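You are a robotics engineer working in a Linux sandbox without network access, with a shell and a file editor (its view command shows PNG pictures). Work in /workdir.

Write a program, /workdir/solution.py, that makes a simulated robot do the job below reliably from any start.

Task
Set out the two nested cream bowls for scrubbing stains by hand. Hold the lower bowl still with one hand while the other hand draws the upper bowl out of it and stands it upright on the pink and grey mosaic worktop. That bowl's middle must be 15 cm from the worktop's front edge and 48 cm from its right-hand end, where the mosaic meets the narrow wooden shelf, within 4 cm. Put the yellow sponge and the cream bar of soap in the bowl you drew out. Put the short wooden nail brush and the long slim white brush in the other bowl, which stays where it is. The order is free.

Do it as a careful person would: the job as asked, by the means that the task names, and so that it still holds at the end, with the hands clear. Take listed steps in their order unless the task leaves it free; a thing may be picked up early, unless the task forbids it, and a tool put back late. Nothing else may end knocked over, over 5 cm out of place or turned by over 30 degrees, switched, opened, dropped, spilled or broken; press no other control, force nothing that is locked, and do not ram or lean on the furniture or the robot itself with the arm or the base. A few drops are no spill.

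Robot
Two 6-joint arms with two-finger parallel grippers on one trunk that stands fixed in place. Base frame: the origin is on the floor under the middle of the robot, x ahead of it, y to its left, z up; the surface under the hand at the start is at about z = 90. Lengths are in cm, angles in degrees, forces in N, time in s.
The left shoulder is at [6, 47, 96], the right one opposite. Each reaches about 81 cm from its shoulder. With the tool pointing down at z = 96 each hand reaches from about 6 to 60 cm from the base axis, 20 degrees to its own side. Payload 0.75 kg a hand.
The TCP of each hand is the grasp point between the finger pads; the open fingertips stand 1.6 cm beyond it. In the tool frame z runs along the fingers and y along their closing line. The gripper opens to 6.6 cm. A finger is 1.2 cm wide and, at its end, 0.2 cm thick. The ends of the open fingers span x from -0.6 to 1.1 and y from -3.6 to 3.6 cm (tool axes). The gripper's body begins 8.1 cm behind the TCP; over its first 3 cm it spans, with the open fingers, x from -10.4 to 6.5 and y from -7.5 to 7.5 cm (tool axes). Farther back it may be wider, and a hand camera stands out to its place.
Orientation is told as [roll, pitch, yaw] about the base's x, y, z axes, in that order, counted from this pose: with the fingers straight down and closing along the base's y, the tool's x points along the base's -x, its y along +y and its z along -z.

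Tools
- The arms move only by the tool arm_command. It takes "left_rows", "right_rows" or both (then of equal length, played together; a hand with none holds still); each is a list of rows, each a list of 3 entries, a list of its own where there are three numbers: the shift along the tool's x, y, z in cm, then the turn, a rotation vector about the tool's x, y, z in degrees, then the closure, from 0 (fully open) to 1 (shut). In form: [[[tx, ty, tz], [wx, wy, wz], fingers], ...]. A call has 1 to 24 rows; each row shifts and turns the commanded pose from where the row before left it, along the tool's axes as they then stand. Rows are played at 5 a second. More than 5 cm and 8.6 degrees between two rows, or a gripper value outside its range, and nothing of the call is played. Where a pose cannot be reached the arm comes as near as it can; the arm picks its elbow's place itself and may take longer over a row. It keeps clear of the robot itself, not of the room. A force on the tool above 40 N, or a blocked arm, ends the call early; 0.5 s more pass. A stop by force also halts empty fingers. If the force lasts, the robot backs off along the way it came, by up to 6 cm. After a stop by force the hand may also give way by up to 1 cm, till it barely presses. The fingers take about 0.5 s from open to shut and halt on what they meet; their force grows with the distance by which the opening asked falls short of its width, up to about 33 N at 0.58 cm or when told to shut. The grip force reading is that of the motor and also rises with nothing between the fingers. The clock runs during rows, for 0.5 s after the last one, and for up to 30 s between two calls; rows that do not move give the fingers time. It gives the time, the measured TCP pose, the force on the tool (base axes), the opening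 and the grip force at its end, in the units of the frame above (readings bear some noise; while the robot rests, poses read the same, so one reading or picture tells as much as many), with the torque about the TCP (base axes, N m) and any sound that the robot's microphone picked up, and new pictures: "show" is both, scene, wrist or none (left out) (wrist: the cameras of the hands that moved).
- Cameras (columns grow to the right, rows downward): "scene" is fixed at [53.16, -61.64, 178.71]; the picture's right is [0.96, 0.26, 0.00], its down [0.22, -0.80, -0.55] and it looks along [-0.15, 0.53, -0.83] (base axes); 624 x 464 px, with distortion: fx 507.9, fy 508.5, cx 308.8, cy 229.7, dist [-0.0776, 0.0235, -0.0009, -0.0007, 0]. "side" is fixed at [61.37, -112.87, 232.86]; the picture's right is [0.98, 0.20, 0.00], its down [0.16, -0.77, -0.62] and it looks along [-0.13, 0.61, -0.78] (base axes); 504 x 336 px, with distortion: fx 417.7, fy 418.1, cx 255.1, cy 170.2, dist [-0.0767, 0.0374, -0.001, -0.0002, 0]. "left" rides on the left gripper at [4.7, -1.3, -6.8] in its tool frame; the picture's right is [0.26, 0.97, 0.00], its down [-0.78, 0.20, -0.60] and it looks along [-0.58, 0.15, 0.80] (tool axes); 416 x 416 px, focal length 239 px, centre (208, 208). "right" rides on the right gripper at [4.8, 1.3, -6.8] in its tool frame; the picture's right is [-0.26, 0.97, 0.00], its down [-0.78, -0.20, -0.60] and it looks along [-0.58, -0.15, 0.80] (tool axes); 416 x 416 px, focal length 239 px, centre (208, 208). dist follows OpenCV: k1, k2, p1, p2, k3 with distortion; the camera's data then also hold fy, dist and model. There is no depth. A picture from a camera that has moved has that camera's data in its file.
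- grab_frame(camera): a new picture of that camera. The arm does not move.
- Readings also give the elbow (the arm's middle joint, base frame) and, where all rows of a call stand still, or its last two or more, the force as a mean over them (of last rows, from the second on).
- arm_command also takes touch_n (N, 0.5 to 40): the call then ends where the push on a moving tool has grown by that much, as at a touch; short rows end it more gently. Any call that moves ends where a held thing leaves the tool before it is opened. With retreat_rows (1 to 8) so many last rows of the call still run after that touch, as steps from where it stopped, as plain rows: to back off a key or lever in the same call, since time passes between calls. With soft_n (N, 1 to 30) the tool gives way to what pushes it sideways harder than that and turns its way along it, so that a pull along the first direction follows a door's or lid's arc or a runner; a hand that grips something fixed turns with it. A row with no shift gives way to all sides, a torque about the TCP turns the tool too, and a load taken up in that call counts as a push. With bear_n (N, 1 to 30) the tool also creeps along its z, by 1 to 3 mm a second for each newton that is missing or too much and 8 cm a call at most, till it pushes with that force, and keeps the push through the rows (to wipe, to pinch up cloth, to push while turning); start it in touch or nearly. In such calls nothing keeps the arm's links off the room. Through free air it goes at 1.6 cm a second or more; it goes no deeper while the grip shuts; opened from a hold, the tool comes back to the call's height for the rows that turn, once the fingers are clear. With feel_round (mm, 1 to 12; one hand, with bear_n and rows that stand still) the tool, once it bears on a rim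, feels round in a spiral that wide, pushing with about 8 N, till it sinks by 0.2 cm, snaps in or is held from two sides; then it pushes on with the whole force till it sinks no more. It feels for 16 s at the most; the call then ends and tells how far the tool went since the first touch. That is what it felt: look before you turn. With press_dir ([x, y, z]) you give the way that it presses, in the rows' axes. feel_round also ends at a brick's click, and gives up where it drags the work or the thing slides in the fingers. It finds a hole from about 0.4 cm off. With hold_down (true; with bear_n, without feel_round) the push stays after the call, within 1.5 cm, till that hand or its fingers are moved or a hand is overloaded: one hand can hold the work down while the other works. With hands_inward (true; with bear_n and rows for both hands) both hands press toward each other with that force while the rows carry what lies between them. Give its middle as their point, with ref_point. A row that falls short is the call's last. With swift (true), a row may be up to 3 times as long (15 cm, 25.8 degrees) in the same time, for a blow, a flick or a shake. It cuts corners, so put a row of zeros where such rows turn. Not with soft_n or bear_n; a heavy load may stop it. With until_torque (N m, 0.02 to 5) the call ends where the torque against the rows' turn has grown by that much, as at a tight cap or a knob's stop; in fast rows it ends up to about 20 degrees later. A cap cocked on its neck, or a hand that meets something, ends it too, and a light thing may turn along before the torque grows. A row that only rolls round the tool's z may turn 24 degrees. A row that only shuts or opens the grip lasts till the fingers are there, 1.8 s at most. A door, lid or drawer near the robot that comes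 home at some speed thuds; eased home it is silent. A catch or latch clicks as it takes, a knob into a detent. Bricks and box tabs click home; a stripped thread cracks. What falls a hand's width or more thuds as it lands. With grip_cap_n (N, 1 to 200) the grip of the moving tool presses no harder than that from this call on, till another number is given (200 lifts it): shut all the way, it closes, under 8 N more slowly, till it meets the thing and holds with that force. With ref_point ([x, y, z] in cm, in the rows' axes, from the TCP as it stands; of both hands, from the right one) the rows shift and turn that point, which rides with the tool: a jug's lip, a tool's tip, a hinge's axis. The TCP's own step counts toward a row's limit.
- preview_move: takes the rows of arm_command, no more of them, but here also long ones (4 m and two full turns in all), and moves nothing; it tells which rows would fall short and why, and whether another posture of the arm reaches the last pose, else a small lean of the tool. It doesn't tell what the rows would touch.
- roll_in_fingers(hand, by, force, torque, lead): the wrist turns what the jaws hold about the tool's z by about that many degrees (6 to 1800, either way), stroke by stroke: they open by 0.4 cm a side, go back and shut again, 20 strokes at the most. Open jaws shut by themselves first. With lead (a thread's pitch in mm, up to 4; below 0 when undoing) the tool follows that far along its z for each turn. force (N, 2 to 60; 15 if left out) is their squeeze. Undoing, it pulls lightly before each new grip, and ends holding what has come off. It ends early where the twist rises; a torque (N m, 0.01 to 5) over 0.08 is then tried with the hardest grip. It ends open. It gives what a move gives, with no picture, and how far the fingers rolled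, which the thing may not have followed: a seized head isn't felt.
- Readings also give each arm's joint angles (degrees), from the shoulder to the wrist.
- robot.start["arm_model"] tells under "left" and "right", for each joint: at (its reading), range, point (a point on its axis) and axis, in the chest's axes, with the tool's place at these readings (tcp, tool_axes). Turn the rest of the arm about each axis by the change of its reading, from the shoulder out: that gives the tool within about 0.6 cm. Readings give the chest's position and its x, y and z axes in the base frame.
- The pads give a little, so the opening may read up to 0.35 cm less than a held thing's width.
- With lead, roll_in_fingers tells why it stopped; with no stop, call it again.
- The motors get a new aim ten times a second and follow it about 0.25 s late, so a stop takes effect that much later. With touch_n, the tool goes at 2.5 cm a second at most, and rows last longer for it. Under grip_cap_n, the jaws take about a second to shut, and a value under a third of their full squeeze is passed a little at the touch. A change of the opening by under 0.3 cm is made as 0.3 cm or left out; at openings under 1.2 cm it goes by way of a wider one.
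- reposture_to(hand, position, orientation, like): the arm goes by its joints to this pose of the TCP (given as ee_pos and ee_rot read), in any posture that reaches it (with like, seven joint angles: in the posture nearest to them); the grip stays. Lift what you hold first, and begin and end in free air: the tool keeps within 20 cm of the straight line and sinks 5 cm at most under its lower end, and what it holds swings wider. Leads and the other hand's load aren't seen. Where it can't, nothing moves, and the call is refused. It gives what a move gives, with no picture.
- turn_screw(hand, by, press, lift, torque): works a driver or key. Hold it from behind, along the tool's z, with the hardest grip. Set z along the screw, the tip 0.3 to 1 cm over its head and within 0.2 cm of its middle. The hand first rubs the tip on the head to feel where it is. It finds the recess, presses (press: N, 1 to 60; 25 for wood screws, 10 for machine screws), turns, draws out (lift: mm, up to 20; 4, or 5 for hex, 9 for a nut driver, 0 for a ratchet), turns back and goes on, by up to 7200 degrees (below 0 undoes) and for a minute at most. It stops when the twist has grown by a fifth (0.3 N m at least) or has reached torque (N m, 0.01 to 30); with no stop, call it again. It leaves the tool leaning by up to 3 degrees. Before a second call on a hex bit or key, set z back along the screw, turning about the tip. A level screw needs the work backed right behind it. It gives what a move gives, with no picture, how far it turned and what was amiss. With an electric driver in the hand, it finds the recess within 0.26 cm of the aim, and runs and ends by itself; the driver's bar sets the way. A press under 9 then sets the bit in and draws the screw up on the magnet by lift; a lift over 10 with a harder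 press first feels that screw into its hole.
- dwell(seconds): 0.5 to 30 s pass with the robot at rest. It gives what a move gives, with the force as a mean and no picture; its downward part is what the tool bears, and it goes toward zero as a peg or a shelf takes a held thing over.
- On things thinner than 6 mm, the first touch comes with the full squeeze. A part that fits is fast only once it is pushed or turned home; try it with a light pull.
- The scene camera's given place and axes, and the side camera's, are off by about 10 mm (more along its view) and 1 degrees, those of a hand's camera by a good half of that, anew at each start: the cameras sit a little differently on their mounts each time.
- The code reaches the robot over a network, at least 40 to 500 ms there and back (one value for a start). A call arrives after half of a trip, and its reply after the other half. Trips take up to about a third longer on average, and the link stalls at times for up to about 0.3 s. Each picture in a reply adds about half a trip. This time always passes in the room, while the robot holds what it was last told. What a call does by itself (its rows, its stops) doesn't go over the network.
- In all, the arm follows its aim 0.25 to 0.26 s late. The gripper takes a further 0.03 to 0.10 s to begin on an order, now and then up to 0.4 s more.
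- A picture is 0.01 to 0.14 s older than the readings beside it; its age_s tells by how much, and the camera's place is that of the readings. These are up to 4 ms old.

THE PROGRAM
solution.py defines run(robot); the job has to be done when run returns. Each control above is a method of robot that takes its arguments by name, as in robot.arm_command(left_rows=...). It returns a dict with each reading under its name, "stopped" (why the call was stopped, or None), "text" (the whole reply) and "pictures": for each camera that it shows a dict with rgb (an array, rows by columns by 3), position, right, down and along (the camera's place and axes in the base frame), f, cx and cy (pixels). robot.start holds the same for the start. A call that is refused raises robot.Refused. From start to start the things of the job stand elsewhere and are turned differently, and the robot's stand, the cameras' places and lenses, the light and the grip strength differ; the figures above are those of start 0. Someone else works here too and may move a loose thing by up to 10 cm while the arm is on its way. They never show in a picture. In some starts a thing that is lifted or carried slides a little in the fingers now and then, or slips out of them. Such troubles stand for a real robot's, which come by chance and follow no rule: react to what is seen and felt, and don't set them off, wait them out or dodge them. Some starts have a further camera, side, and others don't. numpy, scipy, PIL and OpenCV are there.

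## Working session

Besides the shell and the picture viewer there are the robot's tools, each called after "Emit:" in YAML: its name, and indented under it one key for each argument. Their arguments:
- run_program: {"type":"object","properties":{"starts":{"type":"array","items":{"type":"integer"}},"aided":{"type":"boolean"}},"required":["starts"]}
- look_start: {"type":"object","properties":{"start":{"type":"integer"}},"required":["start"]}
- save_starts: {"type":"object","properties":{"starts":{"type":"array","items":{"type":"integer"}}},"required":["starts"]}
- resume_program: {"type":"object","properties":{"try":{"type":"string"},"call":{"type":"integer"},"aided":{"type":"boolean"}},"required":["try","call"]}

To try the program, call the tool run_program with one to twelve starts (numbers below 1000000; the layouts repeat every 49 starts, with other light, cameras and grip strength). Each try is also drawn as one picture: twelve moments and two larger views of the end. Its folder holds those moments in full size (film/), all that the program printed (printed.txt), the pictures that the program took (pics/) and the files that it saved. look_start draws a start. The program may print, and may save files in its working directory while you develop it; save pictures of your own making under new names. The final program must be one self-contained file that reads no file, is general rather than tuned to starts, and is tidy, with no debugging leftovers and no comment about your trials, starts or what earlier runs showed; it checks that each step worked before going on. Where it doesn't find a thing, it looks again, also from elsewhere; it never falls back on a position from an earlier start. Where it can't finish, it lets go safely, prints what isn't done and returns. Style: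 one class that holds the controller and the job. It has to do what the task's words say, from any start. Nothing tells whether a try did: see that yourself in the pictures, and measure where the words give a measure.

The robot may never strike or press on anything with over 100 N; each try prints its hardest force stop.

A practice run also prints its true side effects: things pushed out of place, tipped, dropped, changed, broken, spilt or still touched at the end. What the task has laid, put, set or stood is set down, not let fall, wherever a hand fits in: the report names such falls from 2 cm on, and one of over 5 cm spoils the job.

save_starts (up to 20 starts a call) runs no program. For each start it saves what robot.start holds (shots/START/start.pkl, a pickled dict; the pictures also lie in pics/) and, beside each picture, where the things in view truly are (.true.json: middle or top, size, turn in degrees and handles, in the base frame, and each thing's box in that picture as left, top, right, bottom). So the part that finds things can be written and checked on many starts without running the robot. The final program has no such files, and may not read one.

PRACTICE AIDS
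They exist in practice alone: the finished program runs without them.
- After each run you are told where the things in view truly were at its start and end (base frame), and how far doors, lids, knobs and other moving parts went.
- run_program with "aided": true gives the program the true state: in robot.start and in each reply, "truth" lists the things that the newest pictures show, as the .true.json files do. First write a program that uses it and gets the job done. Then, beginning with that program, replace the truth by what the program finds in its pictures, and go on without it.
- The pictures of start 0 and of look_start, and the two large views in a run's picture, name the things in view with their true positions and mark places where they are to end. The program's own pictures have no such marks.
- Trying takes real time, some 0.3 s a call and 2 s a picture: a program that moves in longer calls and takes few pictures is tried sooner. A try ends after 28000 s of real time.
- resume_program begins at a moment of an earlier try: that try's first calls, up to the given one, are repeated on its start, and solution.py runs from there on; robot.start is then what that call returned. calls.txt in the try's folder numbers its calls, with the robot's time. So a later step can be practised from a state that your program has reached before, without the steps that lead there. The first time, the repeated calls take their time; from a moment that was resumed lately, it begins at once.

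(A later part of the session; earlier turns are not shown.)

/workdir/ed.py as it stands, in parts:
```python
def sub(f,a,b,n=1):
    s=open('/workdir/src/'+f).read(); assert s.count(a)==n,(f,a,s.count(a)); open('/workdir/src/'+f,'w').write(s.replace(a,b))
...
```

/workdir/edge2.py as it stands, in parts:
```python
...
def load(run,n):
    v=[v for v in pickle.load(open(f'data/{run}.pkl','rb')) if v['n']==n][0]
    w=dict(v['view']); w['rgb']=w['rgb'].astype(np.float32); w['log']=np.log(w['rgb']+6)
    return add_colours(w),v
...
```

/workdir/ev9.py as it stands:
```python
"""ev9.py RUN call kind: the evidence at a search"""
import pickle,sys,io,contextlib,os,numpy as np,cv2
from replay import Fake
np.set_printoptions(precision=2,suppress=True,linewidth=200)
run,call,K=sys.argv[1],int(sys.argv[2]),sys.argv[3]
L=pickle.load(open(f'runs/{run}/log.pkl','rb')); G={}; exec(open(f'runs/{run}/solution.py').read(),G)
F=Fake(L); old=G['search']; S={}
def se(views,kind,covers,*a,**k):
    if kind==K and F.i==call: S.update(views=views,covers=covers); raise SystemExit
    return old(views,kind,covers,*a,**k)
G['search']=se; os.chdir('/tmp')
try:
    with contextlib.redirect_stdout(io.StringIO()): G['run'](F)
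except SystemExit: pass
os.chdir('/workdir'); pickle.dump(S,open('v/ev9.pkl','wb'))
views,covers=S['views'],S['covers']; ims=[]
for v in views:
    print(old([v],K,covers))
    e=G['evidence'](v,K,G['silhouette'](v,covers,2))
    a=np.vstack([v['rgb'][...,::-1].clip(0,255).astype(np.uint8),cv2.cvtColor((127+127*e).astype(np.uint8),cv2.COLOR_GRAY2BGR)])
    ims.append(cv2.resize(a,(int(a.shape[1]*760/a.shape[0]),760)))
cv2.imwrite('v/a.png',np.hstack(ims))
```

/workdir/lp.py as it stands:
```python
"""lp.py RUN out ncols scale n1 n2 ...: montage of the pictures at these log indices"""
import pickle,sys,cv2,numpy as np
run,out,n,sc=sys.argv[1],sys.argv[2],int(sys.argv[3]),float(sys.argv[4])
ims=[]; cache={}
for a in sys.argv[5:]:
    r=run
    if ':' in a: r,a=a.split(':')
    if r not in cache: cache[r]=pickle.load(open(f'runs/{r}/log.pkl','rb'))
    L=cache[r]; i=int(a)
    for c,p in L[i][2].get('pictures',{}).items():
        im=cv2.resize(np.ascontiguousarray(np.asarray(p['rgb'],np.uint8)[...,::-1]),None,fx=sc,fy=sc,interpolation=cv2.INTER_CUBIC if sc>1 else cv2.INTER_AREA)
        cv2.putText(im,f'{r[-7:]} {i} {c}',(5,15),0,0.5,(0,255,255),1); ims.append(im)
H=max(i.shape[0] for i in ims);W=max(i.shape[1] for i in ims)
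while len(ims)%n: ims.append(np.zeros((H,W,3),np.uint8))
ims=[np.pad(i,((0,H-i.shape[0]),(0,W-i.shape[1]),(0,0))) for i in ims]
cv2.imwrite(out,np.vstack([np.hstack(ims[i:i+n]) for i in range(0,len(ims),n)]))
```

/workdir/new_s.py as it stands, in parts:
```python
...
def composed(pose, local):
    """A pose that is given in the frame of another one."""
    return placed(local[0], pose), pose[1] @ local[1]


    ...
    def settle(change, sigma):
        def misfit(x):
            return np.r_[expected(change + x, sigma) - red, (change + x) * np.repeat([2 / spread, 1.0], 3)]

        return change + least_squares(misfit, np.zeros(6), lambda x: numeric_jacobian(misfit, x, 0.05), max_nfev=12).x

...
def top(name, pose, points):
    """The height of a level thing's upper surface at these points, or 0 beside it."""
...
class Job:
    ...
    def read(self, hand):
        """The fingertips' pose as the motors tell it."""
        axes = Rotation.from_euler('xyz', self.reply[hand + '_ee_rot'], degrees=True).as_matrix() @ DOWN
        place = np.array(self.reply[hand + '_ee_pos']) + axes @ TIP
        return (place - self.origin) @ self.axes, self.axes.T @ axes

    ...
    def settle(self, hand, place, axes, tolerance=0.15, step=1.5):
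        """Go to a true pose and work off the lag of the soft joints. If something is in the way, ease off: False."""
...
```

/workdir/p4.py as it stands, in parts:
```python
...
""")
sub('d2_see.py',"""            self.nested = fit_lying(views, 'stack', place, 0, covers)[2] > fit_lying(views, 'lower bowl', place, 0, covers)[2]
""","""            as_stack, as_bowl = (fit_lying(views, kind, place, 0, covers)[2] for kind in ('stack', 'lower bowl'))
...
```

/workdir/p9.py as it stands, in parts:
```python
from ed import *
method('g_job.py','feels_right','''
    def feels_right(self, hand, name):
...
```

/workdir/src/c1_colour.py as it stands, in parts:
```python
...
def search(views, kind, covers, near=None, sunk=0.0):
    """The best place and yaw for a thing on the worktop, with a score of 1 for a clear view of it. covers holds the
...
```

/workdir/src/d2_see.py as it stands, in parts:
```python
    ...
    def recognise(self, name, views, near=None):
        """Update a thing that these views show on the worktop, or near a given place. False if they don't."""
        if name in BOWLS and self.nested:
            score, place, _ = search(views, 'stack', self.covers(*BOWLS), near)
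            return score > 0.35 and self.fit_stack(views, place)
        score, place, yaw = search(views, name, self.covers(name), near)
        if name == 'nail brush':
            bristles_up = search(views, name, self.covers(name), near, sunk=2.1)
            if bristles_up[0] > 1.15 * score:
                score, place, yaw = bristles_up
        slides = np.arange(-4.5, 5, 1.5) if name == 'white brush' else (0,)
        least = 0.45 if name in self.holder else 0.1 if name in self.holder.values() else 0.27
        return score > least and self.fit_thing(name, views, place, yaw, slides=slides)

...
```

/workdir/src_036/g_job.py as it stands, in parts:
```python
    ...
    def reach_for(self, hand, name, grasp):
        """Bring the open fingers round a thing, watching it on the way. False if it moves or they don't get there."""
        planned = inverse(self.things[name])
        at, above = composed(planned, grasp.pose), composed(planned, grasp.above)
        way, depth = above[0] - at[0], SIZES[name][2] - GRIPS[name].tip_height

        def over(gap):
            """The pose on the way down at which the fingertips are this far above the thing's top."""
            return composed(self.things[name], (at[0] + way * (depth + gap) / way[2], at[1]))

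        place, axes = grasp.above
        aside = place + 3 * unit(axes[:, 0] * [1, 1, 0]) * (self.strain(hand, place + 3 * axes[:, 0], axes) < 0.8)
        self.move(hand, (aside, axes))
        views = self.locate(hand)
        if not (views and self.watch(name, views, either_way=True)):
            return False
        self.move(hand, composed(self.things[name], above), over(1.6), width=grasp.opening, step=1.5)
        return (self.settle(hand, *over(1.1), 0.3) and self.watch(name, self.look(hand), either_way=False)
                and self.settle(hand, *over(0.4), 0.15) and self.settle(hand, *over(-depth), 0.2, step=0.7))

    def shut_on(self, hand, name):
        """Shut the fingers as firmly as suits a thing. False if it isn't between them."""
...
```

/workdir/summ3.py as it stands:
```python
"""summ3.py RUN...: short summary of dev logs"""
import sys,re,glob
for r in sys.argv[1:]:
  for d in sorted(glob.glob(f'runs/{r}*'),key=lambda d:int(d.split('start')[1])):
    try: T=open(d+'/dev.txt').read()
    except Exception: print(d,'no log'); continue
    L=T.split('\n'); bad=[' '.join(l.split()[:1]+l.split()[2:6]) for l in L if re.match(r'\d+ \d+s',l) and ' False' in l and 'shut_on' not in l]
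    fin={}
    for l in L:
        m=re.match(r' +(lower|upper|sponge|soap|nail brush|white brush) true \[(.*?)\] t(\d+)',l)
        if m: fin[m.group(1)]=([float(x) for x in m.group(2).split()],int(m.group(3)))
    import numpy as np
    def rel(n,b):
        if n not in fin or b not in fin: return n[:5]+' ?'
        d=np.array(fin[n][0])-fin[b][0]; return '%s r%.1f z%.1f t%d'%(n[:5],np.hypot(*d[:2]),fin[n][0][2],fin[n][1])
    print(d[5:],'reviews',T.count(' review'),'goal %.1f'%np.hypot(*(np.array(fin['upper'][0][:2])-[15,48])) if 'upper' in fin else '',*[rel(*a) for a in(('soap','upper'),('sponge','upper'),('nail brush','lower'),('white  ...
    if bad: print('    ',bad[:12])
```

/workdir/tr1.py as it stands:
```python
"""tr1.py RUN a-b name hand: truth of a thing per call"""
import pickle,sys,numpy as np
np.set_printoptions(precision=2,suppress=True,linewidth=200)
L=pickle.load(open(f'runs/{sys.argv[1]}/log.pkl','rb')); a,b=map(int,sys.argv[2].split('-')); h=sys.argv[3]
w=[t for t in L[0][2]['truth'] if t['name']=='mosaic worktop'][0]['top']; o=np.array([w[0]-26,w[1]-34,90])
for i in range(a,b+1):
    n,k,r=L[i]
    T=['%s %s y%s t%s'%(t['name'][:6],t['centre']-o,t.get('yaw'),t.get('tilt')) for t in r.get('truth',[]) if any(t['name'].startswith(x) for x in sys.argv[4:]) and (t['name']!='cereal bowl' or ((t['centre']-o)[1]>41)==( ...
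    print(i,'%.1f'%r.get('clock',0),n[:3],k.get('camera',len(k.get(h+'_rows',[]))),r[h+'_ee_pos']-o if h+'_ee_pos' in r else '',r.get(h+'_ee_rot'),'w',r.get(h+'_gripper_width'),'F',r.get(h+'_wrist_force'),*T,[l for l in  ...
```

```bash
cd /workdir && timeout 300 python summ3.py 037; grep -n "" runs/037_start229/dev.txt | awk -F: '{print}' | sed -n '/inspect right white/,$p' | grep -v "lower true\|upper true\|sponge true\|soap true\|nail brush true\| [fs] \(lower\|upper\|spong\|soap\|nail\)" | head -70; echo; grep -v "lower true\|upper true\|soap true\|nail brush true\|white brush true\| [fs] \(lower\|upper\|white\|soap\|nail\)" runs/037_start175/dev.txt | sed -n '/watch sponge/,$p' | head -60
```

```text
037_start175 | reviews | 8 | goal 1.4 | soap r0.0 z2.8 t1 | spong r0.3 z6.8 t0 | nail  r0.5 z3.6 t8 | white r2.4 z6.2 t18 | 0 stops | 
     ['80 watch soap False', '80 take left soap False', '137 feels_right left sponge False', '138 take left sponge False']
037_start180 | reviews | 8 | goal 1.0 | soap r0.1 z2.8 t2 | spong r0.7 z5.2 t0 | nail  r0.5 z3.6 t9 | white r4.1 z5.7 t32 | 2 stops | 
     ['80 take left soap False', '96 take left soap False']
037_start209 | reviews | 6 | goal 1.8 | soap r0.1 z2.8 t1 | spong r0.6 z5.2 t0 | nail  r0.5 z3.6 t9 | white r3.3 z6.1 t21 | 0 stops | 
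037_start227 | reviews | 6 | goal 1.5 | soap r0.1 z2.8 t3 | spong r0.5 z5.3 t0 | nail  r0.6 z3.6 t8 | white r2.3 z6.4 t45 | 0 stops | 
037_start228 | reviews | 7 | goal 1.7 | soap r0.1 z2.8 t1 | spong r0.6 z5.3 t0 | nail  r0.4 z3.5 t7 | white r4.3 z5.9 t28 | 0 stops | 
     ['76 watch soap False', '76 take left soap False', '130 look left False', '132 look left False', '133 look left False', '135 look left False', '136 look left False', '138 look left False', '139 look left False', '141 look left False']
037_start229 | reviews | 10 | goal 1.6 | soap r0.1 z2.8 t1 | spong r0.9 z5.2 t0 | nail  r0.5 z3.6 t8 | white r5.2 z5.9 t32 | 0 stops | 
     ['235 watch white brush False', '235 take right white brush']
037_start230 | reviews | 6 | goal 1.9 | soap r0.2 z2.8 t3 | spong r0.4 z5.2 t0 | nail  r0.6 z3.6 t12 | white r3.4 z6.0 t43 | 0 stops | 
037_start231 | reviews | 6 | goal 1.9 | soap r0.1 z2.8 t1 | spong r1.0 z5.2 t0 | nail  r0.3 z3.5 t4 | white r2.1 z6.5 t56 | 0 stops | 
037_start232 | reviews | 6 | goal 1.4 | soap r0.2 z2.8 t2 | spong r0.7 z5.2 t0 | nail  r0.7 z3.6 t10 | white r3.6 z6.0 t23 | 0 stops | 
037_start233 | reviews | 6 | goal 1.7 | soap r0.1 z2.8 t1 | spong r0.4 z5.2 t0 | nail  r1.0 z3.6 t16 | white r3.8 z5.8 t27 | 0 stops | 
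037_start234 | reviews | 6 | goal 1.7 | soap r0.0 z2.8 t0 | spong r0.6 z5.3 t0 | nail  r0.7 z3.6 t15 | white r4.0 z6.0 t24 | 0 stops | 
037_start235 | reviews | 6 | goal 1.4 | soap r0.1 z2.8 t0 | spong r0.1 z5.3 t0 | nail  r0.6 z3.6 t8 | white r3.9 z5.8 t29 | 0 stops | 
200:177 269s inspect right white brush  r [ 5.39  4.22 18.86] lag [ 0.44  0.21 -1.23] w 6.60 
201:      white brush true [9.3 8.5 1.3] t0 err [1.77 0.02 0.  ] 0
202:      f white n1 0.78
203:179 277s watch white brush True 
204:      white brush true [9.3 8.5 1.3] t0 err [1.52 0.02 0.  ] 0
205:      f white n1 0.76
206:182 282s watch white brush True 
207:      white brush true [9.3 8.5 1.3] t0 err [1.39 0.05 0.  ] 0
208:185 289s shut_on right white brush True r [8.85 7.14 0.1 ] lag [-0.15 -0.02 -0.21] w 0.92 
209:      white brush true [9.1 8.5 1.3] t1 err [1.37 0.3  0.  ] 2
210:185 289s feels_right right white brush True r [8.85 7.14 0.1 ] lag [-0.15 -0.02 -0.21] w 0.92 
211:      white brush true [9.1 8.5 1.3] t1 err [1.37 0.3  0.  ] 2
212:186 292s take right white brush True r [ 8.94  7.   14.67] lag [-0.02 -0.12 -0.19] w 0.92 
213:      white brush true [ 9.2  8.4 15.9] t1 err [ 1.41  0.19 -0.23] 2
215:188 296s watch_bowl lower bowl True l [ 8.27 57.75 20.59] lag [ 0.27 -0.21 -0.39] w 6.60 r [13.14 31.64 17.89] lag [-0.04 -0.19  0.32] w 0.92 
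217:199 311s let_go right  r [17.53 33.07  4.8 ] lag [-0.31  0.21  0.74] w 2.02
218:201 316s shut_on right white brush False r [13.1  31.66 17.92] lag [-0.05 -0.1   0.45] w 0.07 
219:      white brush true [18.6 33.   5.9] t32 err [ 1.35  0.04 -0.11] -1
220:202 319s let_go right  r [13.08 31.71 17.88] lag [-0.08 -0.05  0.41] w 6.60
221:202 319s lay right white brush lower bowl  r [13.08 31.71 17.88] lag [-0.08 -0.05  0.41] w 6.60 
222:      white brush true [18.6 33.   5.9] t32 err [ 1.35  0.04 -0.11] -1 
224:203 319s note_arrival white brush lower bowl  
225:      white brush true [18.6 33.   5.9] t32 err [1.42 0.09 0.52] -1 
235:      s white 0.46
236:      f white n4 0.69
237:209 324s review  
242:      white brush true [18.6 33.   5.9] t32 err [-5.03 -4.95 -4.6 ] 33 
244:      s white 0.10
245:217 336s inspect right white brush  r [ 5.57  4.34 19.24] lag [ 0.63  0.49 -0.7 ] w 6.60 
246:      white brush true [18.6 33.   5.9] t32 err [-5.03 -4.95 -4.6 ] 33
255:      s white 0.44
256:      f white n4 0.57
257:225 342s review  
262:      white brush true [18.6 33.   5.9] t32 err [-7.14 -6.94 -4.6 ] -154 
264:      s white 0.07
265:233 358s inspect right white brush  r [ 5.59  4.29 19.25] lag [ 0.63  0.42 -0.66] w 6.60 
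266:      white brush true [18.6 33.   5.9] t32 err [-7.14 -6.94 -4.6 ] -154
267:      f white n1 0.47
268:235 364s watch white brush False 
269:      white brush true [18.6 33.   5.9] t32 err [-7.09 -6.94 -4.6 ] 30
270:235 364s take right white brush False r [17.17 32.62 15.82] lag [ 0.02 -0.36  0.53] w 6.60 
271:      white brush true [18.6 33.   5.9] t32 err [-7.09 -6.94 -4.6 ] 30
280:      s white 0.45
281:      f white n4 0.68
282:241 369s review  
287:      white brush true [18.6 33.   5.9] t32 err [-4.98 -4.96 -4.6 ] 33 
289:      s white 0.06
290:249 381s inspect right white brush  r [ 5.66  4.39 19.16] lag [ 0.66  0.45 -0.73] w 6.60 
291:      white brush true [18.6 33.   5.9] t32 err [-4.98 -4.96 -4.6 ] 33
300:      s white 0.44
301:      f white n4 0.51
302:257 387s review  
307:      white brush true [18.6 33.   5.9] t32 err [-9.02 -8.84 -4.6 ] 32 
309:      s white 0.05
310:265 403s inspect right white brush  r [ 5.66  4.34 19.11] lag [ 0.6   0.43 -0.74] w 6.60 
311:      white brush true [18.6 33.   5.9] t32 err [-9.02 -8.84 -4.6 ] 32
313:269 410s watch_bowl upper bowl True l [16.55 55.38  8.2 ] lag [0.2  0.18 0.02] w 2.69 r [ 5.56  4.16 19.1 ] lag [ 0.5   0.25 -0.76] w 6.60 
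315:275 418s grip_upper_bowl True l [16.54 53.93  5.09] lag [-0.03 -0.1  -0.31] w 0.41 r [ 5.47  4.08 19.12] lag [ 0.4   0.17 -0.74] w 6.60 
318:285 429s carry_bowl  l [15.67 55.37  4.99] lag [ 0.2   0.36 -0.18] w 0.39 r [ 5.45  3.99 19.18] lag [ 0.39  0.08 -0.67] w 6.60 
321:286 430s let_go left  l [15.6  55.18  4.89] lag [ 0.13  0.18 -0.28] w 2.58
330:      s white 0.36
331:      f white n4 0.54
332:293 436s review  
337:      white brush true [18.6 33.   5.9] t32 err [-9.44 -7.94 -4.6 ] -157 
339:0 stops

126 172s watch sponge True 
      sponge true [28.  46.5  1.4] t0 err [ 0.36  0.04 -0.  ] 1
      f spong n1 0.97
131 178s watch sponge True 
      sponge true [28.  46.5  1.4] t0 err [ 0.12  0.05 -0.  ] 0
137 189s shut_on left sponge True l [27.99 47.12  1.13] lag [0.23 0.17 0.03] w 2.43 
      sponge true [28.9 44.5  3.1] t0 err [ 2.12  0.95 -1.7 ] 0
137 189s feels_right left sponge False l [27.99 47.12  1.13] lag [0.23 0.17 0.03] w 2.43 
      sponge true [28.9 44.5  3.1] t0 err [ 2.12  0.95 -1.7 ] 0
138 191s let_go left  l [27.99 47.13  1.1 ] lag [ 0.23  0.17 -0.01] w 6.56
138 191s take left sponge False l [27.99 47.13  1.1 ] lag [ 0.23  0.17 -0.01] w 6.56 
      sponge true [28.2 44.5  3. ] t0 err [ 2.12  0.25 -1.6 ] 0
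      s spong 0.56
      f spong n4 0.67
145 197s review  
      sponge true [28.2 44.5  3. ] t0 err [ 0.56 -0.18 -1.6 ] 15 
      f spong n1 0.71
147 204s watch sponge True 
      sponge true [28.2 44.5  3. ] t0 err [-0.37 -0.41 -1.6 ] 16
      f spong n1 0.82
150 208s watch sponge True 
      sponge true [28.2 44.5  3. ] t0 err [-0.3  -0.22 -1.6 ] 14
159 222s shut_on left sponge True l [28.44 44.13  1.42] lag [ 0.05  0.11 -0.05] w 2.62 
      sponge true [28.9 44.5  3.1] t0 err [-0.3   0.48 -1.7 ] 14
159 222s feels_right left sponge True l [28.44 44.13  1.42] lag [ 0.05  0.11 -0.05] w 2.62 
      sponge true [28.9 44.5  3.1] t0 err [-0.3   0.48 -1.7 ] 14
160 225s take left sponge True l [29.39 55.47 10.3 ] lag [ 0.14  0.02 -0.1 ] w 2.62 
      sponge true [29.8 55.9 12. ] t0 err [-0.23  0.49 -1.89] 8
162 230s watch_bowl upper bowl True l [13.48 48.39 11.13] lag [-0.05  0.06 -0.06] w 2.62 r [ 4.7   3.92 20.46] lag [-0.3  -0.09  0.44] w 6.59 
174 242s let_go left  l [13.86 48.45  5.36] lag [ 0.09 -0.02  0.18] w 6.59
176 250s shut_on left sponge False l [13.94 48.44 11.41] lag [ 0.17 -0.03  0.02] w 0.00 
      sponge true [13.5 48.3  6.8] t0 err [ 0.03 -0.18 -1.54] -60
177 252s let_go left  l [13.93 48.45 11.42] lag [ 0.16 -0.02  0.03] w 6.56
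177 252s lay left sponge upper bowl  l [13.93 48.45 11.42] lag [ 0.16 -0.02  0.03] w 6.56 
      sponge true [13.5 48.3  6.8] t0 err [ 0.03 -0.18 -1.54] -60 
178 252s note_arrival sponge upper bowl  
      sponge true [13.5 48.3  6.8] t0 err [ 0.05 -0.07 -0.9 ] -60 
      s spong 0.00
184 257s review  
      sponge true [13.5 48.3  6.8] t0 err [ 0.25 -0.04 -0.9 ] -60 
186 265s watch nail brush True 
189 268s watch nail brush True 
196 279s shut_on right nail brush True r [30.36 11.31  0.61] lag [-0.14  0.15  0.24] w 3.42 
196 279s feels_right right nail brush True r [30.36 11.31  0.61] lag [-0.14  0.15  0.24] w 3.42 
197 282s take right nail brush True r [28.57 11.15 11.11] lag [-0.02 -0.25 -0.56] w 3.42 
199 285s watch_bowl lower bowl True l [ 7.93 58.12 21.72] lag [-0.06  0.1   0.6 ] w 6.56 r [15.98 27.79 11.64] lag [ 0.08 -0.18  0.01] w 3.42 
210 297s let_go right  r [17.01 29.08  2.46] lag [0.01 0.22 0.86] w 5.02
212 304s shut_on right nail brush False r [15.72 27.72 12.2 ] lag [-0.12  0.04  0.53] w 0.00 
213 306s let_go right  r [15.75 27.69 12.2 ] lag [-0.09  0.01  0.53] w 6.59
213 306s lay right nail brush lower bowl  r [15.75 27.69 12.2 ] lag [-0.09  0.01  0.53] w 6.59 
214 306s note_arrival nail brush lower bowl  
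      s spong 0.00
220 311s review  
      sponge true [13.5 48.3  6.8] t0 err [ 0.19  0.01 -0.9 ] -60 
228 323s inspect right white brush  r [ 4.98  3.99 19.67] lag [-0.03 -0.04 -0.33] w 6.59 
230 332s watch white brush True 
233 336s watch white brush True 
238 344s shut_on right white brush True r [4.72 4.44 0.2 ] lag [ 0.09  0.05 -0.16] w 1.18 
238 344s feels_right right white brush True r [4.72 4.44 0.2 ] lag [ 0.09  0.05 -0.16] w 1.18 
239 347s take right white brush True r [ 4.89  4.43 15.79] lag [ 0.09 -0.03 -0.24] w 1.15 
```

```bash
cd /workdir && grep -l "feels_right left sponge False" runs/0[23]*/dev.txt; ls -d runs/02[4-9]_* runs/03*_* | wc -l; cat > sp4.py <<'E'
import pickle,sys,numpy as np
from scipy.spatial.transform import Rotation
np.set_printoptions(precision=2,suppress=True,linewidth=200)
import re
for run in sys.argv[1:]:
    t=open(f'runs/{run}/dev.txt').read(); m=re.search(r'^(\d+) \d+s shut_on left sponge (\w+) (.*)\n(.*)',t,re.M)
    if not m: continue
    L=pickle.load(open(f'runs/{run}/log.pkl','rb')); i=int(m.group(1)); r=L[i-1][2]
    A=Rotation.from_euler('xyz',r['left_ee_rot'],degrees=True).as_matrix()@np.diag([-1,1,-1.])
    print(run,i,'y',A[:,1],'z',A[:,2],m.group(3),'|',m.group(4).strip()[12:45],flush=True); del L
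E
timeout 500 python sp4.py $(cd runs; ls -d 037_* 036_* 035_*)
```

```text
runs/027_start102/dev.txt
runs/027_start112/dev.txt
runs/027_start120/dev.txt
runs/037_start175/dev.txt
138
035_start102 114 y [ 1.    0.03 -0.  ] z [ 0.02 -0.67 -0.74] l [28.18 47.98  0.94] lag [0.17 0.23 0.16] w 4.49  | [28.2 46.2  1.5] t0 err [ 0.44  0
035_start112 125 y [ 0.99  0.03 -0.1 ] z [-0.04 -0.76 -0.64] l [27.81 47.23  0.97] lag [ 0.11 -0.01  0.24] w 4.93  | [28.  46.4  1.4] t0 err [ 0.33  0
035_start127 125 y [1.   0.04 0.02] z [ 0.03 -0.32 -0.95] l [27.86 47.17  0.24] lag [0.   0.03 0.31] w 4.84  | [28.  46.4  1.5] t0 err [ 0.19  0
035_start133 129 y [-0.99 -0.03  0.14] z [-0.12 -0.36 -0.92] l [27.76 46.13  0.82] lag [ 0.05 -0.22  0.33] w 4.70  | [27.9 46.5  1.4] t0 err [ 0.24 -0
035_start153 184 y [ 0.99 -0.05 -0.12] z [-0.12 -0.76 -0.64] l [28.05 45.89  1.33] lag [0.14 0.19 0.26] w 4.65  | [28.2 46.4  1.5] t0 err [ 0.26  0
035_start165 196 y [-0.99  0.01  0.15] z [-0.14 -0.41 -0.9 ] l [27.61 46.42  0.6 ] lag [-0.16  0.14 -0.02] w 4.87  | [27.7 46.4  1.4] t0 err [ 0.35 -0
035_start168 120 y [ 0.99 -0.01 -0.14] z [-0.13 -0.5  -0.86] l [27.85 46.09  0.98] lag [0.17 0.15 0.12] w 4.75  | [28.  46.5  1.4] t0 err [ 0.09  0
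035_start170 116 y [ 0.99 -0.03 -0.11] z [-0.11 -0.47 -0.88] l [27.87 46.    0.98] lag [ 0.05 -0.25  0.4 ] w 4.72  | [28.  46.4  1.4] t0 err [ 0.2   0
035_start184 124 y [ 1.    0.04 -0.05] z [-0.02 -0.43 -0.9 ] l [27.92 48.3   0.82] lag [-0.18 -0.1   0.1 ] w 4.65  | [28.1 46.4  1.5] t0 err [ 0.21  0
035_start6 130 y [ 0.99  0.04 -0.13] z [-0.06 -0.76 -0.65] l [28.31 45.82  1.35] lag [0.07 0.15 0.6 ] w 4.82  | [28.4 46.4  1.4] t0 err [ 0.17  0
035_start61 122 y [-0.98  0.09  0.16] z [-0.18 -0.49 -0.85] l [27.73 46.02  0.94] lag [-0.1  -0.01  0.52] w 4.84  | [27.9 46.4  1.4] t0 err [ 0.32 -0
035_start76 154 y [ 0.96  0.03 -0.29] z [-0.19 -0.68 -0.7 ] l [28.04 45.89  1.3 ] lag [ 0.17 -0.08  0.72] w 4.71  | [28.1 46.5  1.5] t0 err [ 0.02  0
036_start153 116 y [ 1.  0. -0.] z [ 0.   -0.64 -0.77] l [28.13 48.12  0.81] lag [0.14 0.17 0.05] w 4.70  | [28.2 46.3  1.4] t0 err [ 0.36  0
036_start165 127 y [-0.99  0.01  0.15] z [-0.14 -0.42 -0.9 ] l [27.87 46.37  0.8 ] lag [-0.13 -0.01  0.41] w 4.83  | [28.  46.4  1.4] t0 err [ 0.34  0
036_start197 119 y [ 0.98 -0.01 -0.22] z [-0.16 -0.7  -0.7 ] l [28.01 45.89  1.21] lag [0.21 0.13 0.14] w 4.81  | [28.1 46.4  1.5] t0 err [ 0.19  0
036_start200 134 y [ 0.99 -0.05 -0.12] z [-0.11 -0.79 -0.6 ] l [27.88 46.99  1.07] lag [ 0.17  0.03 -0.13] w 4.93  | [28.  46.4  1.4] t0 err [ 0.18  0
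036_start203 112 y [ 0.99 -0.07 -0.08] z [-0.1  -0.74 -0.66] l [27.99 45.97  1.23] lag [0.19 0.32 0.2 ] w 4.86  | [28.2 46.4  1.5] t0 err [ 0.24  0
036_start206 113 y [-0.99  0.    0.13] z [-0.12 -0.46 -0.88] l [27.79 46.14  1.01] lag [-0.03  0.09  0.44] w 4.83  | [28.  46.4  1.5] t0 err [ 0.34  0
036_start209 112 y [ 1.   -0.08 -0.06] z [-0.09 -0.47 -0.88] l [27.83 46.01  1.03] lag [ 0.09 -0.04  0.45] w 4.61  | [28.  46.4  1.4] t0 err [ 0.19  0
036_start212 116 y [ 0.99 -0.04 -0.16] z [-0.13 -0.77 -0.62] l [28.04 45.95  1.19] lag [ 0.04 -0.03  0.59] w 4.67  | [28.1 46.4  1.4] t0 err [ 0.35  0
036_start215 143 y [ 0.99 -0.04 -0.12] z [-0.13 -0.47 -0.87] l [27.73 46.04  0.88] lag [-0.08  0.08  0.4 ] w 4.71  | [27.9 46.4  1.4] t0 err [ 0.22 -0
036_start218 122 y [ 0.98 -0.17 -0.11] z [-0.2  -0.69 -0.7 ] l [27.81 45.94  1.17] lag [0.25 0.19 0.12] w 4.84  | [28.1 46.5  1.5] t0 err [ 0.11  0
036_start221 116 y [ 0.99 -0.09 -0.1 ] z [-0.14 -0.75 -0.65] l [28.12 45.82  1.24] lag [ 0.2  -0.04  0.64] w 4.64  | [28.2 46.3  1.4] t0 err [ 0.34  0
036_start224 121 y [ 0.99 -0.13 -0.09] z [-0.16 -0.75 -0.64] l [27.82 47.04  1.08] lag [0.1  0.09 0.12] w 4.83  | [27.9 46.3  1.4] t0 err [ 0.26  0
037_start175 137 y [ 0.99 -0.07 -0.1 ] z [-0.12 -0.75 -0.65] l [27.99 47.12  1.13] lag [0.23 0.17 0.03] w 2.43  | [28.9 44.5  3.1] t0 err [ 2.12  0
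037_start180 145 y [ 0.99 -0.03 -0.16] z [-0.15 -0.55 -0.82] l [27.85 46.07  0.97] lag [0.06 0.15 0.42] w 4.76  | [27.9 46.4  1.4] t0 err [ 0.22 -0
037_start209 113 y [ 0.99 -0.08 -0.07] z [-0.09 -0.47 -0.88] l [27.91 46.14  1.47] lag [0.12 0.03 0.79] w 4.67  | [28.1 46.4  1.9] t0 err [ 0.19  0
037_start227 114 y [-0.99  0.01  0.15] z [-0.14 -0.5  -0.85] l [27.89 46.09  1.1 ] lag [-0.04  0.03  0.59] w 4.71  | [28.  46.5  1.4] t0 err [ 0.25  0
037_start228 127 y [ 0.99 -0.06 -0.12] z [-0.13 -0.52 -0.84] l [27.81 46.13  0.94] lag [0.05 0.1  0.36] w 4.62  | [27.9 46.5  1.4] t0 err [ 0.1  -0
037_start229 109 y [ 0.99 -0.04 -0.15] z [-0.15 -0.55 -0.82] l [27.86 45.94  1.03] lag [0.13 0.11 0.12] w 4.67  | [27.9 46.4  1.4] t0 err [ 0.2  -0
037_start230 110 y [-0.99  0.02  0.17] z [-0.15 -0.49 -0.86] l [27.91 46.22  1.16] lag [0.1  0.04 0.59] w 4.81  | [28.1 46.4  1.5] t0 err [ 0.33  0
037_start231 128 y [-1.   -0.06  0.01] z [ 0.   -0.19 -0.98] l [28.   47.3   0.26] lag [-0.08  0.02  0.12] w 4.90  | [28.  46.5  1.5] t0 err [ 0.05  0
037_start232 118 y [ 0.99 -0.01 -0.15] z [-0.12 -0.67 -0.73] l [27.87 46.11  0.93] lag [0.17 0.31 0.07] w 4.82  | [28.  46.4  1.4] t0 err [ 0.22  0
037_start233 116 y [ 1.    0.01 -0.06] z [-0.04 -0.59 -0.81] l [28.1  47.95  1.06] lag [ 0.03 -0.13  0.67] w 4.32  | [28.2 46.4  1.5] t0 err [ 0.26  0
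037_start234 106 y [ 0.99 -0.03 -0.12] z [-0.12 -0.48 -0.87] l [27.79 46.2   0.98] lag [0.   0.04 0.45] w 4.70  | [27.9 46.5  1.4] t0 err [ 0.11 -0
037_start235 120 y [ 0.99 -0.13 -0.08] z [-0.15 -0.73 -0.66] l [27.76 45.94  0.87] lag [0.03 0.07 0.26] w 4.98  | [28.1 46.4  1.4] t0 err [ 0.29  0
```

```bash
cd /workdir && timeout 100 python tr1.py 037_start175 126-138 left sponge; timeout 100 python lp.py 037_start175 v/a.png 3 1.3 126 131 140 147 150 178
```

```text
126 0.0 gra left  None w None F None sponge [28.  46.5  1.4] yNone tNone []
127 174.8 arm 7 [29.36 54.12  7.53] [-8.0, -48.7, -88.1] w 6.56 F [8.1, -1.8, 6.2] sponge [28.  46.5  1.4] yNone tNone []
128 175.8 arm 2 [28.98 53.35  6.27] [-8.6, -49.1, -87.5] w 6.56 F [9.7, -3.2, 6.3] sponge [28.  46.5  1.4] yNone tNone []
129 176.8 arm 2 [29.01 53.34  6.23] [-8.6, -49.1, -87.4] w 6.56 F [8.4, -2.2, 3.9] sponge [28.  46.5  1.4] yNone tNone []
130 177.8 arm 2 [29.   53.31  6.34] [-8.9, -49.1, -87.1] w 6.56 F [-24.5, 8.8, -5.8] sponge [28.  46.5  1.4] yNone tNone []
131 0.0 gra left  None w None F None sponge [28.  46.5  1.4] yNone tNone []
132 179.2 arm 2 [28.87 52.23  6.41] [-7.8, -49.4, -88.8] w 6.56 F [-29.7, 11.2, -4.2] sponge [28.  46.5  1.4] yNone tNone []
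133 180.1 arm 2 [28.88 52.21  6.07] [-8.2, -49.3, -88.4] w 6.56 F [-4.4, 3.1, 3.2] sponge [28.  46.5  1.4] yNone tNone []
134 181.1 arm 2 [28.85 52.12  5.84] [-9.0, -49.7, -87.9] w 6.56 F [-3.5, 2.1, 2.8] sponge [28.  46.5  1.4] yNone tNone []
135 183.5 arm 9 [28.27 48.37  2.46] [-8.5, -49.3, -87.8] w 6.56 F [-27.8, 14.7, -0.6] sponge [28.3 45.2  3.1] yNone tNone []
136 184.5 arm 2 [28.22 48.23  2.44] [-8.4, -49.3, -87.9] w 6.56 F [-28.2, 14.1, 0.0] sponge [28.2 45.1  3.1] yNone tNone []
137 189.1 arm 6 [28.36 48.09  2.35] [-8.0, -49.5, -88.6] w 2.43 F [-6.6, 2.9, 0.7] sponge [28.9 44.5  3.1] yNone tNone []
138 190.7 arm 4 [28.36 48.09  2.32] [-8.0, -49.4, -88.6] w 6.56 F [-2.0, 1.0, 1.7] sponge [28.2 44.5  3. ] yNone tNone []
```

View /workdir/v/a.png

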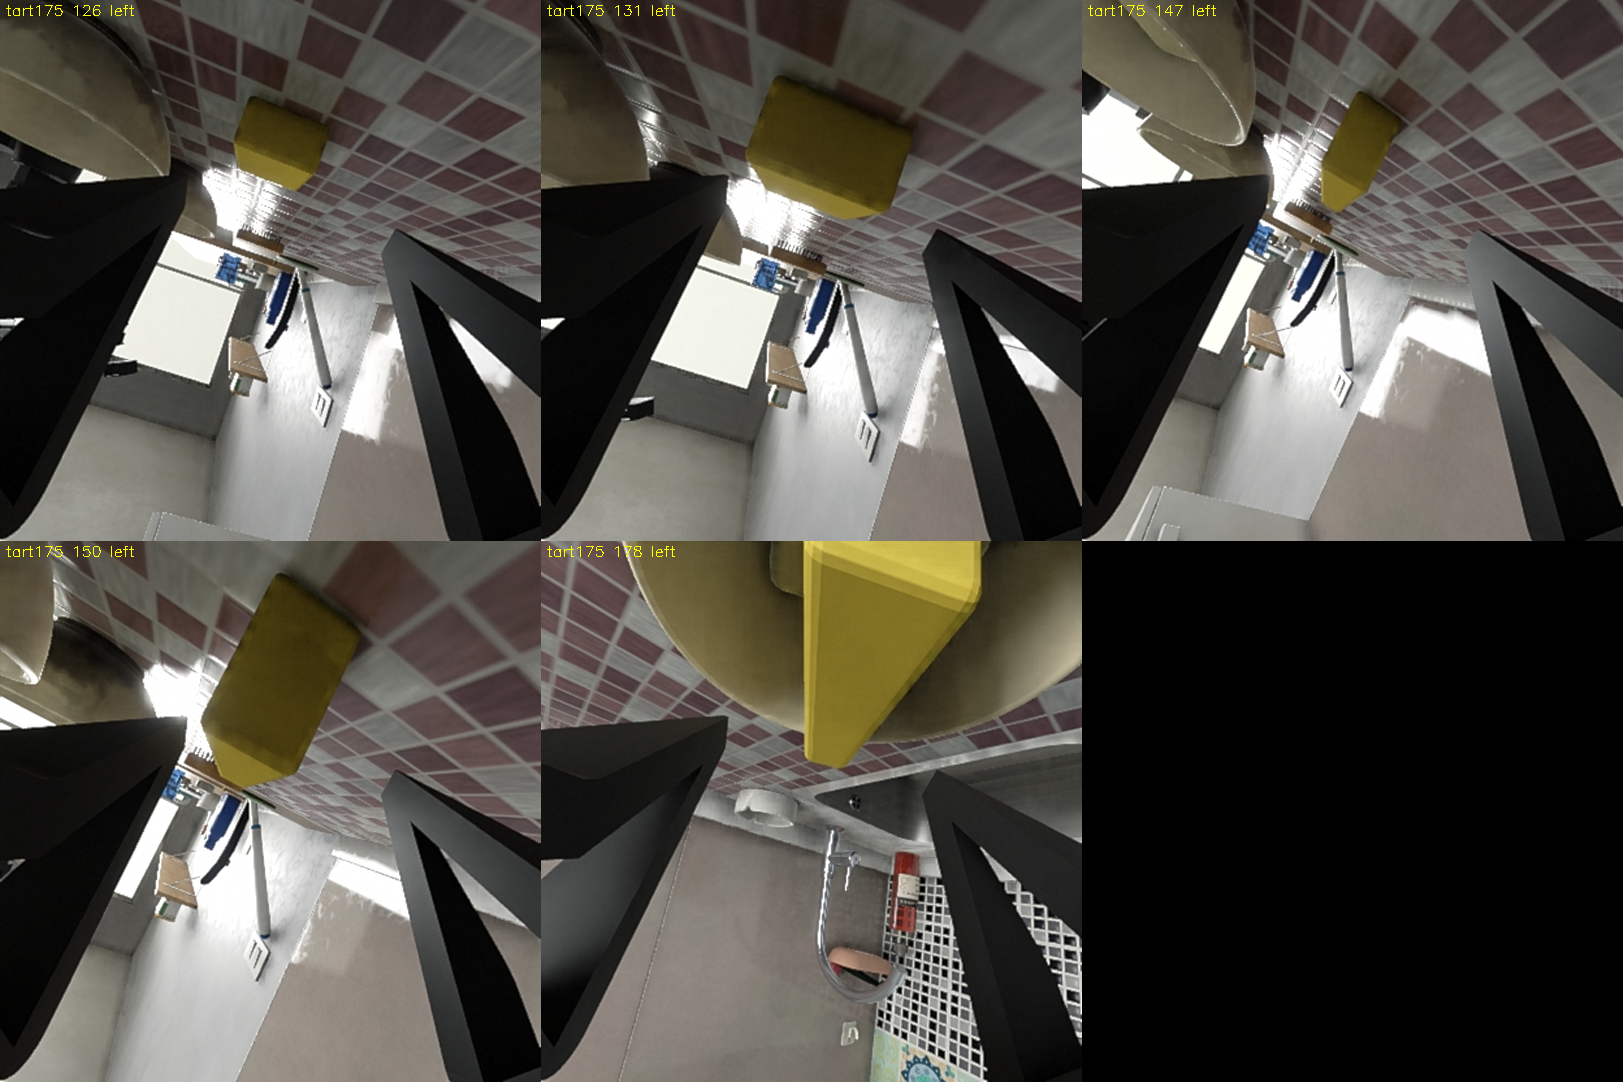

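```bash
cd /workdir && cp -r src src_037 && python - <<'E'
from ed import sub
sub('g_job.py','''            """The pose on the way down at which the fingertips are this far above the thing's top."""
            return composed(self.things[name], (at[0] + way * (depth + gap) / way[2], at[1]))
''','''            """The pose on the way down at which the fingertips are this far above the thing's top, centred on it."""
            along, _, height = at[0] + way * (depth + gap) / way[2]
            return composed(self.things[name], (np.array([along, grasp.grip[0][1], height]), at[1]))
''')
sub('g_job.py','''                and self.settle(hand, *over(0.4), 0.15) and self.settle(hand, *over(-depth), 0.2, step=0.7))
''','''                and self.settle(hand, *over(0.4), 0.15)
                and self.settle(hand, *composed(self.things[name], at), 0.2, step=0.7))
''')
E
timeout 300 python ev9.py 037_start229 209 'white brush'
```

```text
(0.19912303984165192, array([24.4, 26.8,  0. ]), 148)
(0.4219411611557007, array([31.6, 45.6,  0. ]), 40)
(0.29517799615859985, array([22. , 39.2,  0. ]), 228)
(0.2842778265476227, array([23.2, 40.8,  0. ]), 236)
```

View /workdir/v/a.png

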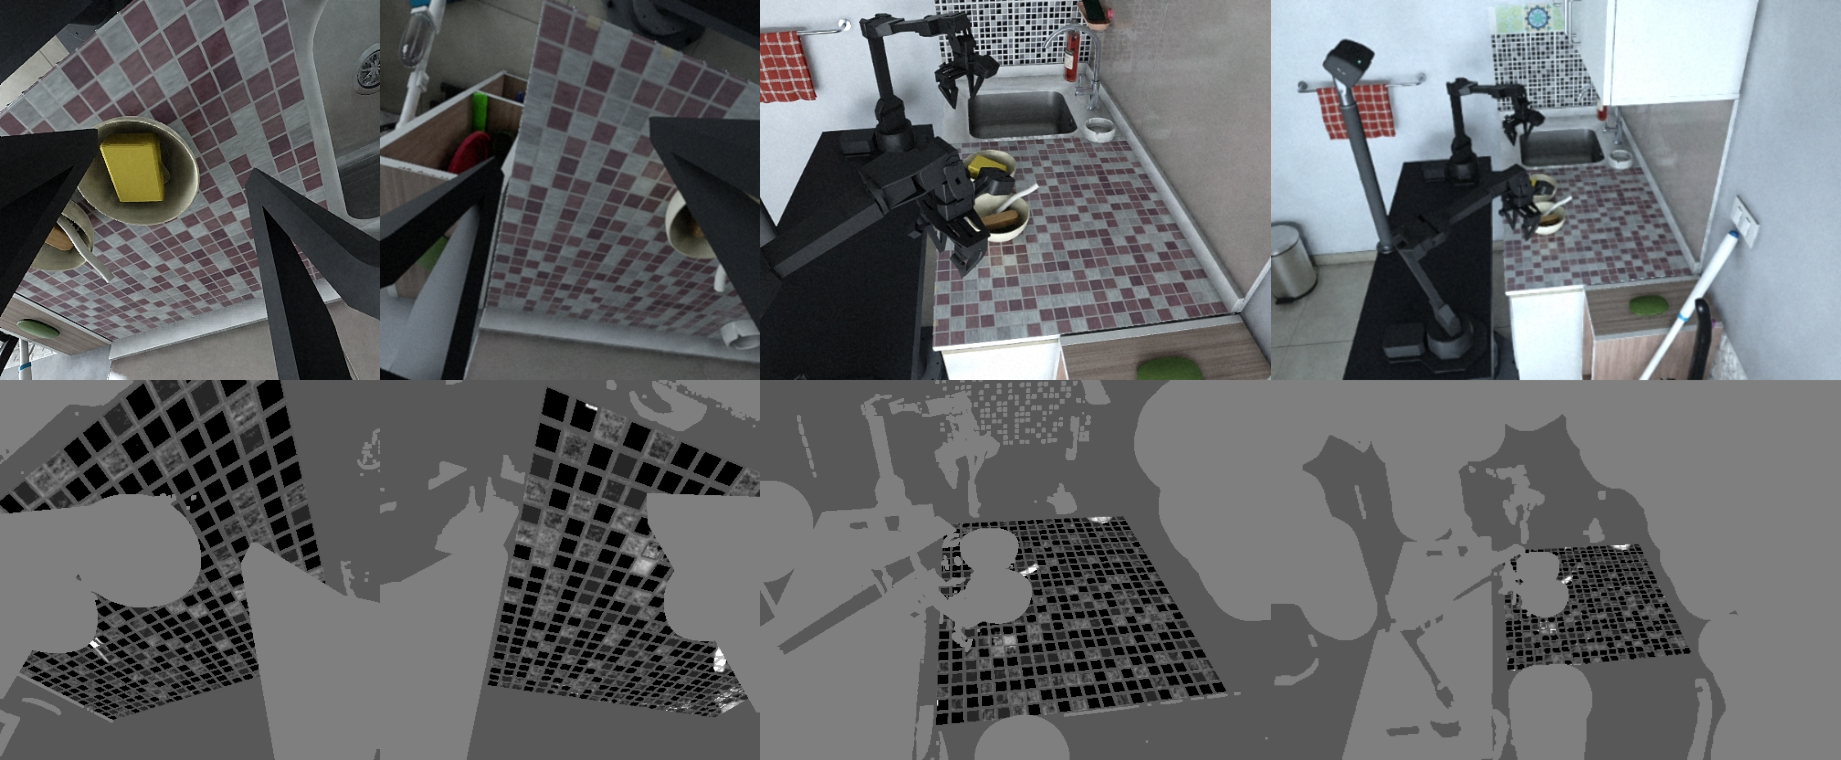

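```bash
cd /workdir && python - <<'E'
import glob,re,collections
C=collections.Counter(); S=collections.defaultdict(list)
for f in sorted(glob.glob('runs/03*/dev.txt')):
    L=[l for l in open(f).read().split('\n')]
    for n in ('soap','sponge','nail brush','white brush'):
        for i,l in enumerate(L):
            if re.match(r'\d+ \d+s lay \w+ '+n,l):
                nxt=[m for m in L[i+1:] if re.match(r'\d+ \d+s (note_arrival|review)',m)][:2]
                k='direct' if 'note_arrival' in nxt[0] else 'after review' if len(nxt)>1 and 'note_arrival' in nxt[1] else 'none'
                C[n,k]+=1
                if k!='direct': S[n,k].append(f[5:-8])
print(C); print(dict(S))
E
```

```text
Counter({('soap', 'direct'): 79, ('sponge', 'direct'): 79, ('white brush', 'direct'): 79, ('nail brush', 'direct'): 78, ('nail brush', 'after review'): 2, ('white brush', 'none'): 1})
{('white brush', 'none'): ['032_start150'], ('nail brush', 'after review'): ['032_start165', '036_start200']}
```

```bash
cd /workdir && python - <<'E'
from ed import sub
sub('d2_see.py','least = 0.45 if name in self.holder','least = 0.7 if name in self.holder')
E
sed -n '/inspect right white/,$p' runs/032_start150/dev.txt | grep -v "lower true\|upper true\|sponge true\|soap true\|nail brush true\| [fs] \(lower\|upper\|spong\|soap\|nail\)" | head -50; sed -n '/watch sponge/,/lay left sponge/p' runs/037_start228/dev.txt | head -40;  grep -B12 -m1 'watch sponge' runs/037_start228/dev.txt
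```

```text
195 270s inspect right white brush  r [ 5.01  4.01 20.26] lag [ 0.18 -0.08  0.24] w 6.58 
      white brush true [15.4  6.9  1.3] t0 err [0.16 0.29 0.  ] -1
      f white n1 0.84
197 278s watch white brush True 
      white brush true [15.4  6.9  1.3] t0 err [0.22 0.24 0.  ] -2
      f white n1 0.92
200 281s watch white brush True 
      white brush true [15.4  6.9  1.3] t0 err [-0.17  0.23  0.  ] -2
207 291s shut_on right white brush True r [17.47  6.64  0.44] lag [-0.09 -0.02  0.15] w 1.19 
      white brush true [15.5  6.9  1.3] t0 err [-0.08  0.26  0.  ] -2
207 291s feels_right right white brush True r [17.47  6.64  0.44] lag [-0.09 -0.02  0.15] w 1.19 
      white brush true [15.5  6.9  1.3] t0 err [-0.08  0.26  0.  ] -2
208 294s take right white brush True r [17.36  6.62  9.89] lag [-0.07  0.09 -0.14] w 1.19 
      white brush true [15.4  7.  10.8] t0 err [-0.11  0.27 -0.07] -3
210 298s watch_bowl lower bowl False l [ 7.95 58.32 21.22] lag [-0.04  0.32  0.28] w 6.55 r [16.12 33.24 13.7 ] lag [ 0.31 -0.61  0.48] w 1.19 
225 313s let_go right  r [15.11 37.67  5.81] lag [-0.05  0.15  0.82] w 2.00
227 317s shut_on right white brush False r [12.77 36.83 14.49] lag [-0.03 -0.21  0.87] w 0.00 
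      white brush true [21.  41.3  3.9] t140 err [8.44 3.4  2.46] 8
228 319s let_go right  r [12.73 36.89 14.6 ] lag [-0.07 -0.16  0.98] w 6.61
228 319s lay right white brush lower bowl  r [12.73 36.89 14.6 ] lag [-0.07 -0.16  0.98] w 6.61 
      white brush true [21.  41.3  3.9] t140 err [8.44 3.4  2.46] 8 
      s white 0.14
      s white 0.49
      f white n6 0.45
241 329s review  
      white brush true [21.  41.3  3.9] t140 err [-4.54  0.95 -2.6 ] 157 
      s white 0.26
249 346s inspect right white brush  r [ 5.01  4.57 19.92] lag [0.19 0.39 0.21] w 6.61 
      white brush true [21.  41.3  3.9] t140 err [-4.54  0.95 -2.6 ] 157
253 352s watch_bowl upper bowl True l [13.27 57.81  8.2 ] lag [0.23 0.19 0.09] w 2.73 r [ 4.9   4.39 19.9 ] lag [0.07 0.21 0.19] w 6.61 
258 358s grip_upper_bowl True l [14.07 56.21  4.94] lag [ 0.13  0.   -0.06] w 0.35 r [ 4.86  4.31 19.93] lag [0.03 0.13 0.22] w 6.61 
269 369s carry_bowl  l [14.44 57.19  5.  ] lag [0.34 0.34 0.25] w 0.32 r [ 4.78  4.24 20.  ] lag [-0.05  0.06  0.29] w 6.61 
270 371s let_go left  l [14.47 57.2   5.  ] lag [0.37 0.35 0.25] w 2.61
      s white 0.56
      f white n4 0.57
277 376s review  
      white brush true [21.5 39.1  0.8] t90 err [-0.32  3.5   0.5 ] -97 
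      s white 0.73
      f white n5 0.50
285 389s inspect right white brush  r [ 5.04  4.49 19.95] lag [0.2  0.37 0.14] w 6.61 
      white brush true [21.5 39.1  0.8] t90 err [0.58 3.4  0.5 ] 92
      s white 0.56
      f white n4 0.62
293 401s review  
      white brush true [21.5 39.1  0.8] t90 err [-0.59  0.16  0.5 ] -95 
      s white 0.70
      f white n5 0.48
301 414s inspect right white brush  r [ 4.9   4.48 19.84] lag [0.08 0.41 0.05] w 6.61 
      white brush true [21.5 39.1  0.8] t90 err [0.53 2.87 0.5 ] 92
      s white 0.55
121 186s watch sponge True 
      sponge true [28.  46.5  1.4] t0 err [ 0.12  0.03 -0.  ] 0
      f spong n1 1.00
124 189s watch sponge True 
      sponge true [28.  46.5  1.4] t0 err [ 0.1   0.05 -0.  ] -0
127 197s shut_on left sponge True l [27.81 46.13  0.94] lag [0.05 0.1  0.36] w 4.62 
      sponge true [27.9 46.5  1.4] t0 err [ 0.1  -0.05 -0.  ] -0
127 197s feels_right left sponge True l [27.81 46.13  0.94] lag [0.05 0.1  0.36] w 4.62 
      sponge true [27.9 46.5  1.4] t0 err [ 0.1  -0.05 -0.  ] -0
128 200s take left sponge True l [29.41 51.32  9.98] lag [0.15 0.07 0.04] w 4.62 
      sponge true [29.5 51.6 10.3] t0 err [ 0.19  0.04 -0.07] -2
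130 202s look left False
132 205s look left False
133 205s look left False
135 208s look left False
136 208s look left False
138 212s look left False
139 212s look left False
141 215s look left False
      f upper n2 0.52
143 215s watch_bowl upper bowl True l [13.34 48.89  9.81] lag [ 0.02 -0.03 -0.12] w 4.62 r [ 4.86  3.6  20.74] lag [-0.14 -0.36  0.69] w 6.60 
      upper true [13.5 48.8  3.4] t0 err [-0.08  0.09 -0.  ] lean [0. 0.]
154 228s let_go left  l [13.52 49.06  4.58] lag [ 0.29 -0.01  0.13] w 6.60
156 236s shut_on left sponge False l [13.58 49.17 10.02] lag [ 0.24 -0.04  0.08] w 0.07 
      sponge true [13.6 49.4  5.3] t0 err [ 0.08  0.27 -0.37] 15
157 238s let_go left  l [13.58 49.17 10.07] lag [ 0.24 -0.04  0.13] w 6.60
157 238s lay left sponge upper bowl  l [13.58 49.17 10.07] lag [ 0.24 -0.04  0.13] w 6.60 
      s nail  1.21
      f nail  n4 0.91
      s white 0.81
      f white n4 0.64
119 177s review  
      lower true [13.7 29.1  3.4] t0 err [-0.04 -0.02 -0.  ] lean [0. 0.] 
      sponge true [28.  46.5  1.4] t0 err [-0.02  0.04 -0.  ] 0 
      soap true [13.5 48.7  2.8] t1 err [ 0.04  0.2  -0.09] 0 
      nail brush true [29.5 20.6  1.7] t0 err [ 0.14 -0.08 -0.  ] 1 
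      white brush true [9.4 5.9 1.3] t0 err [0.09 0.23 0.  ] -1 
      upper true [13.5 48.8  3.4] t0 err [-0.21 -0.12 -0.  ] lean [0. 0.]
      f spong n1 1.00
121 186s watch sponge True 
```

```bash
cd /workdir && sh mk.sh x_dev.py && python -c "import ast;ast.parse(open('solution.py').read())"
```

```text
(no output)
```

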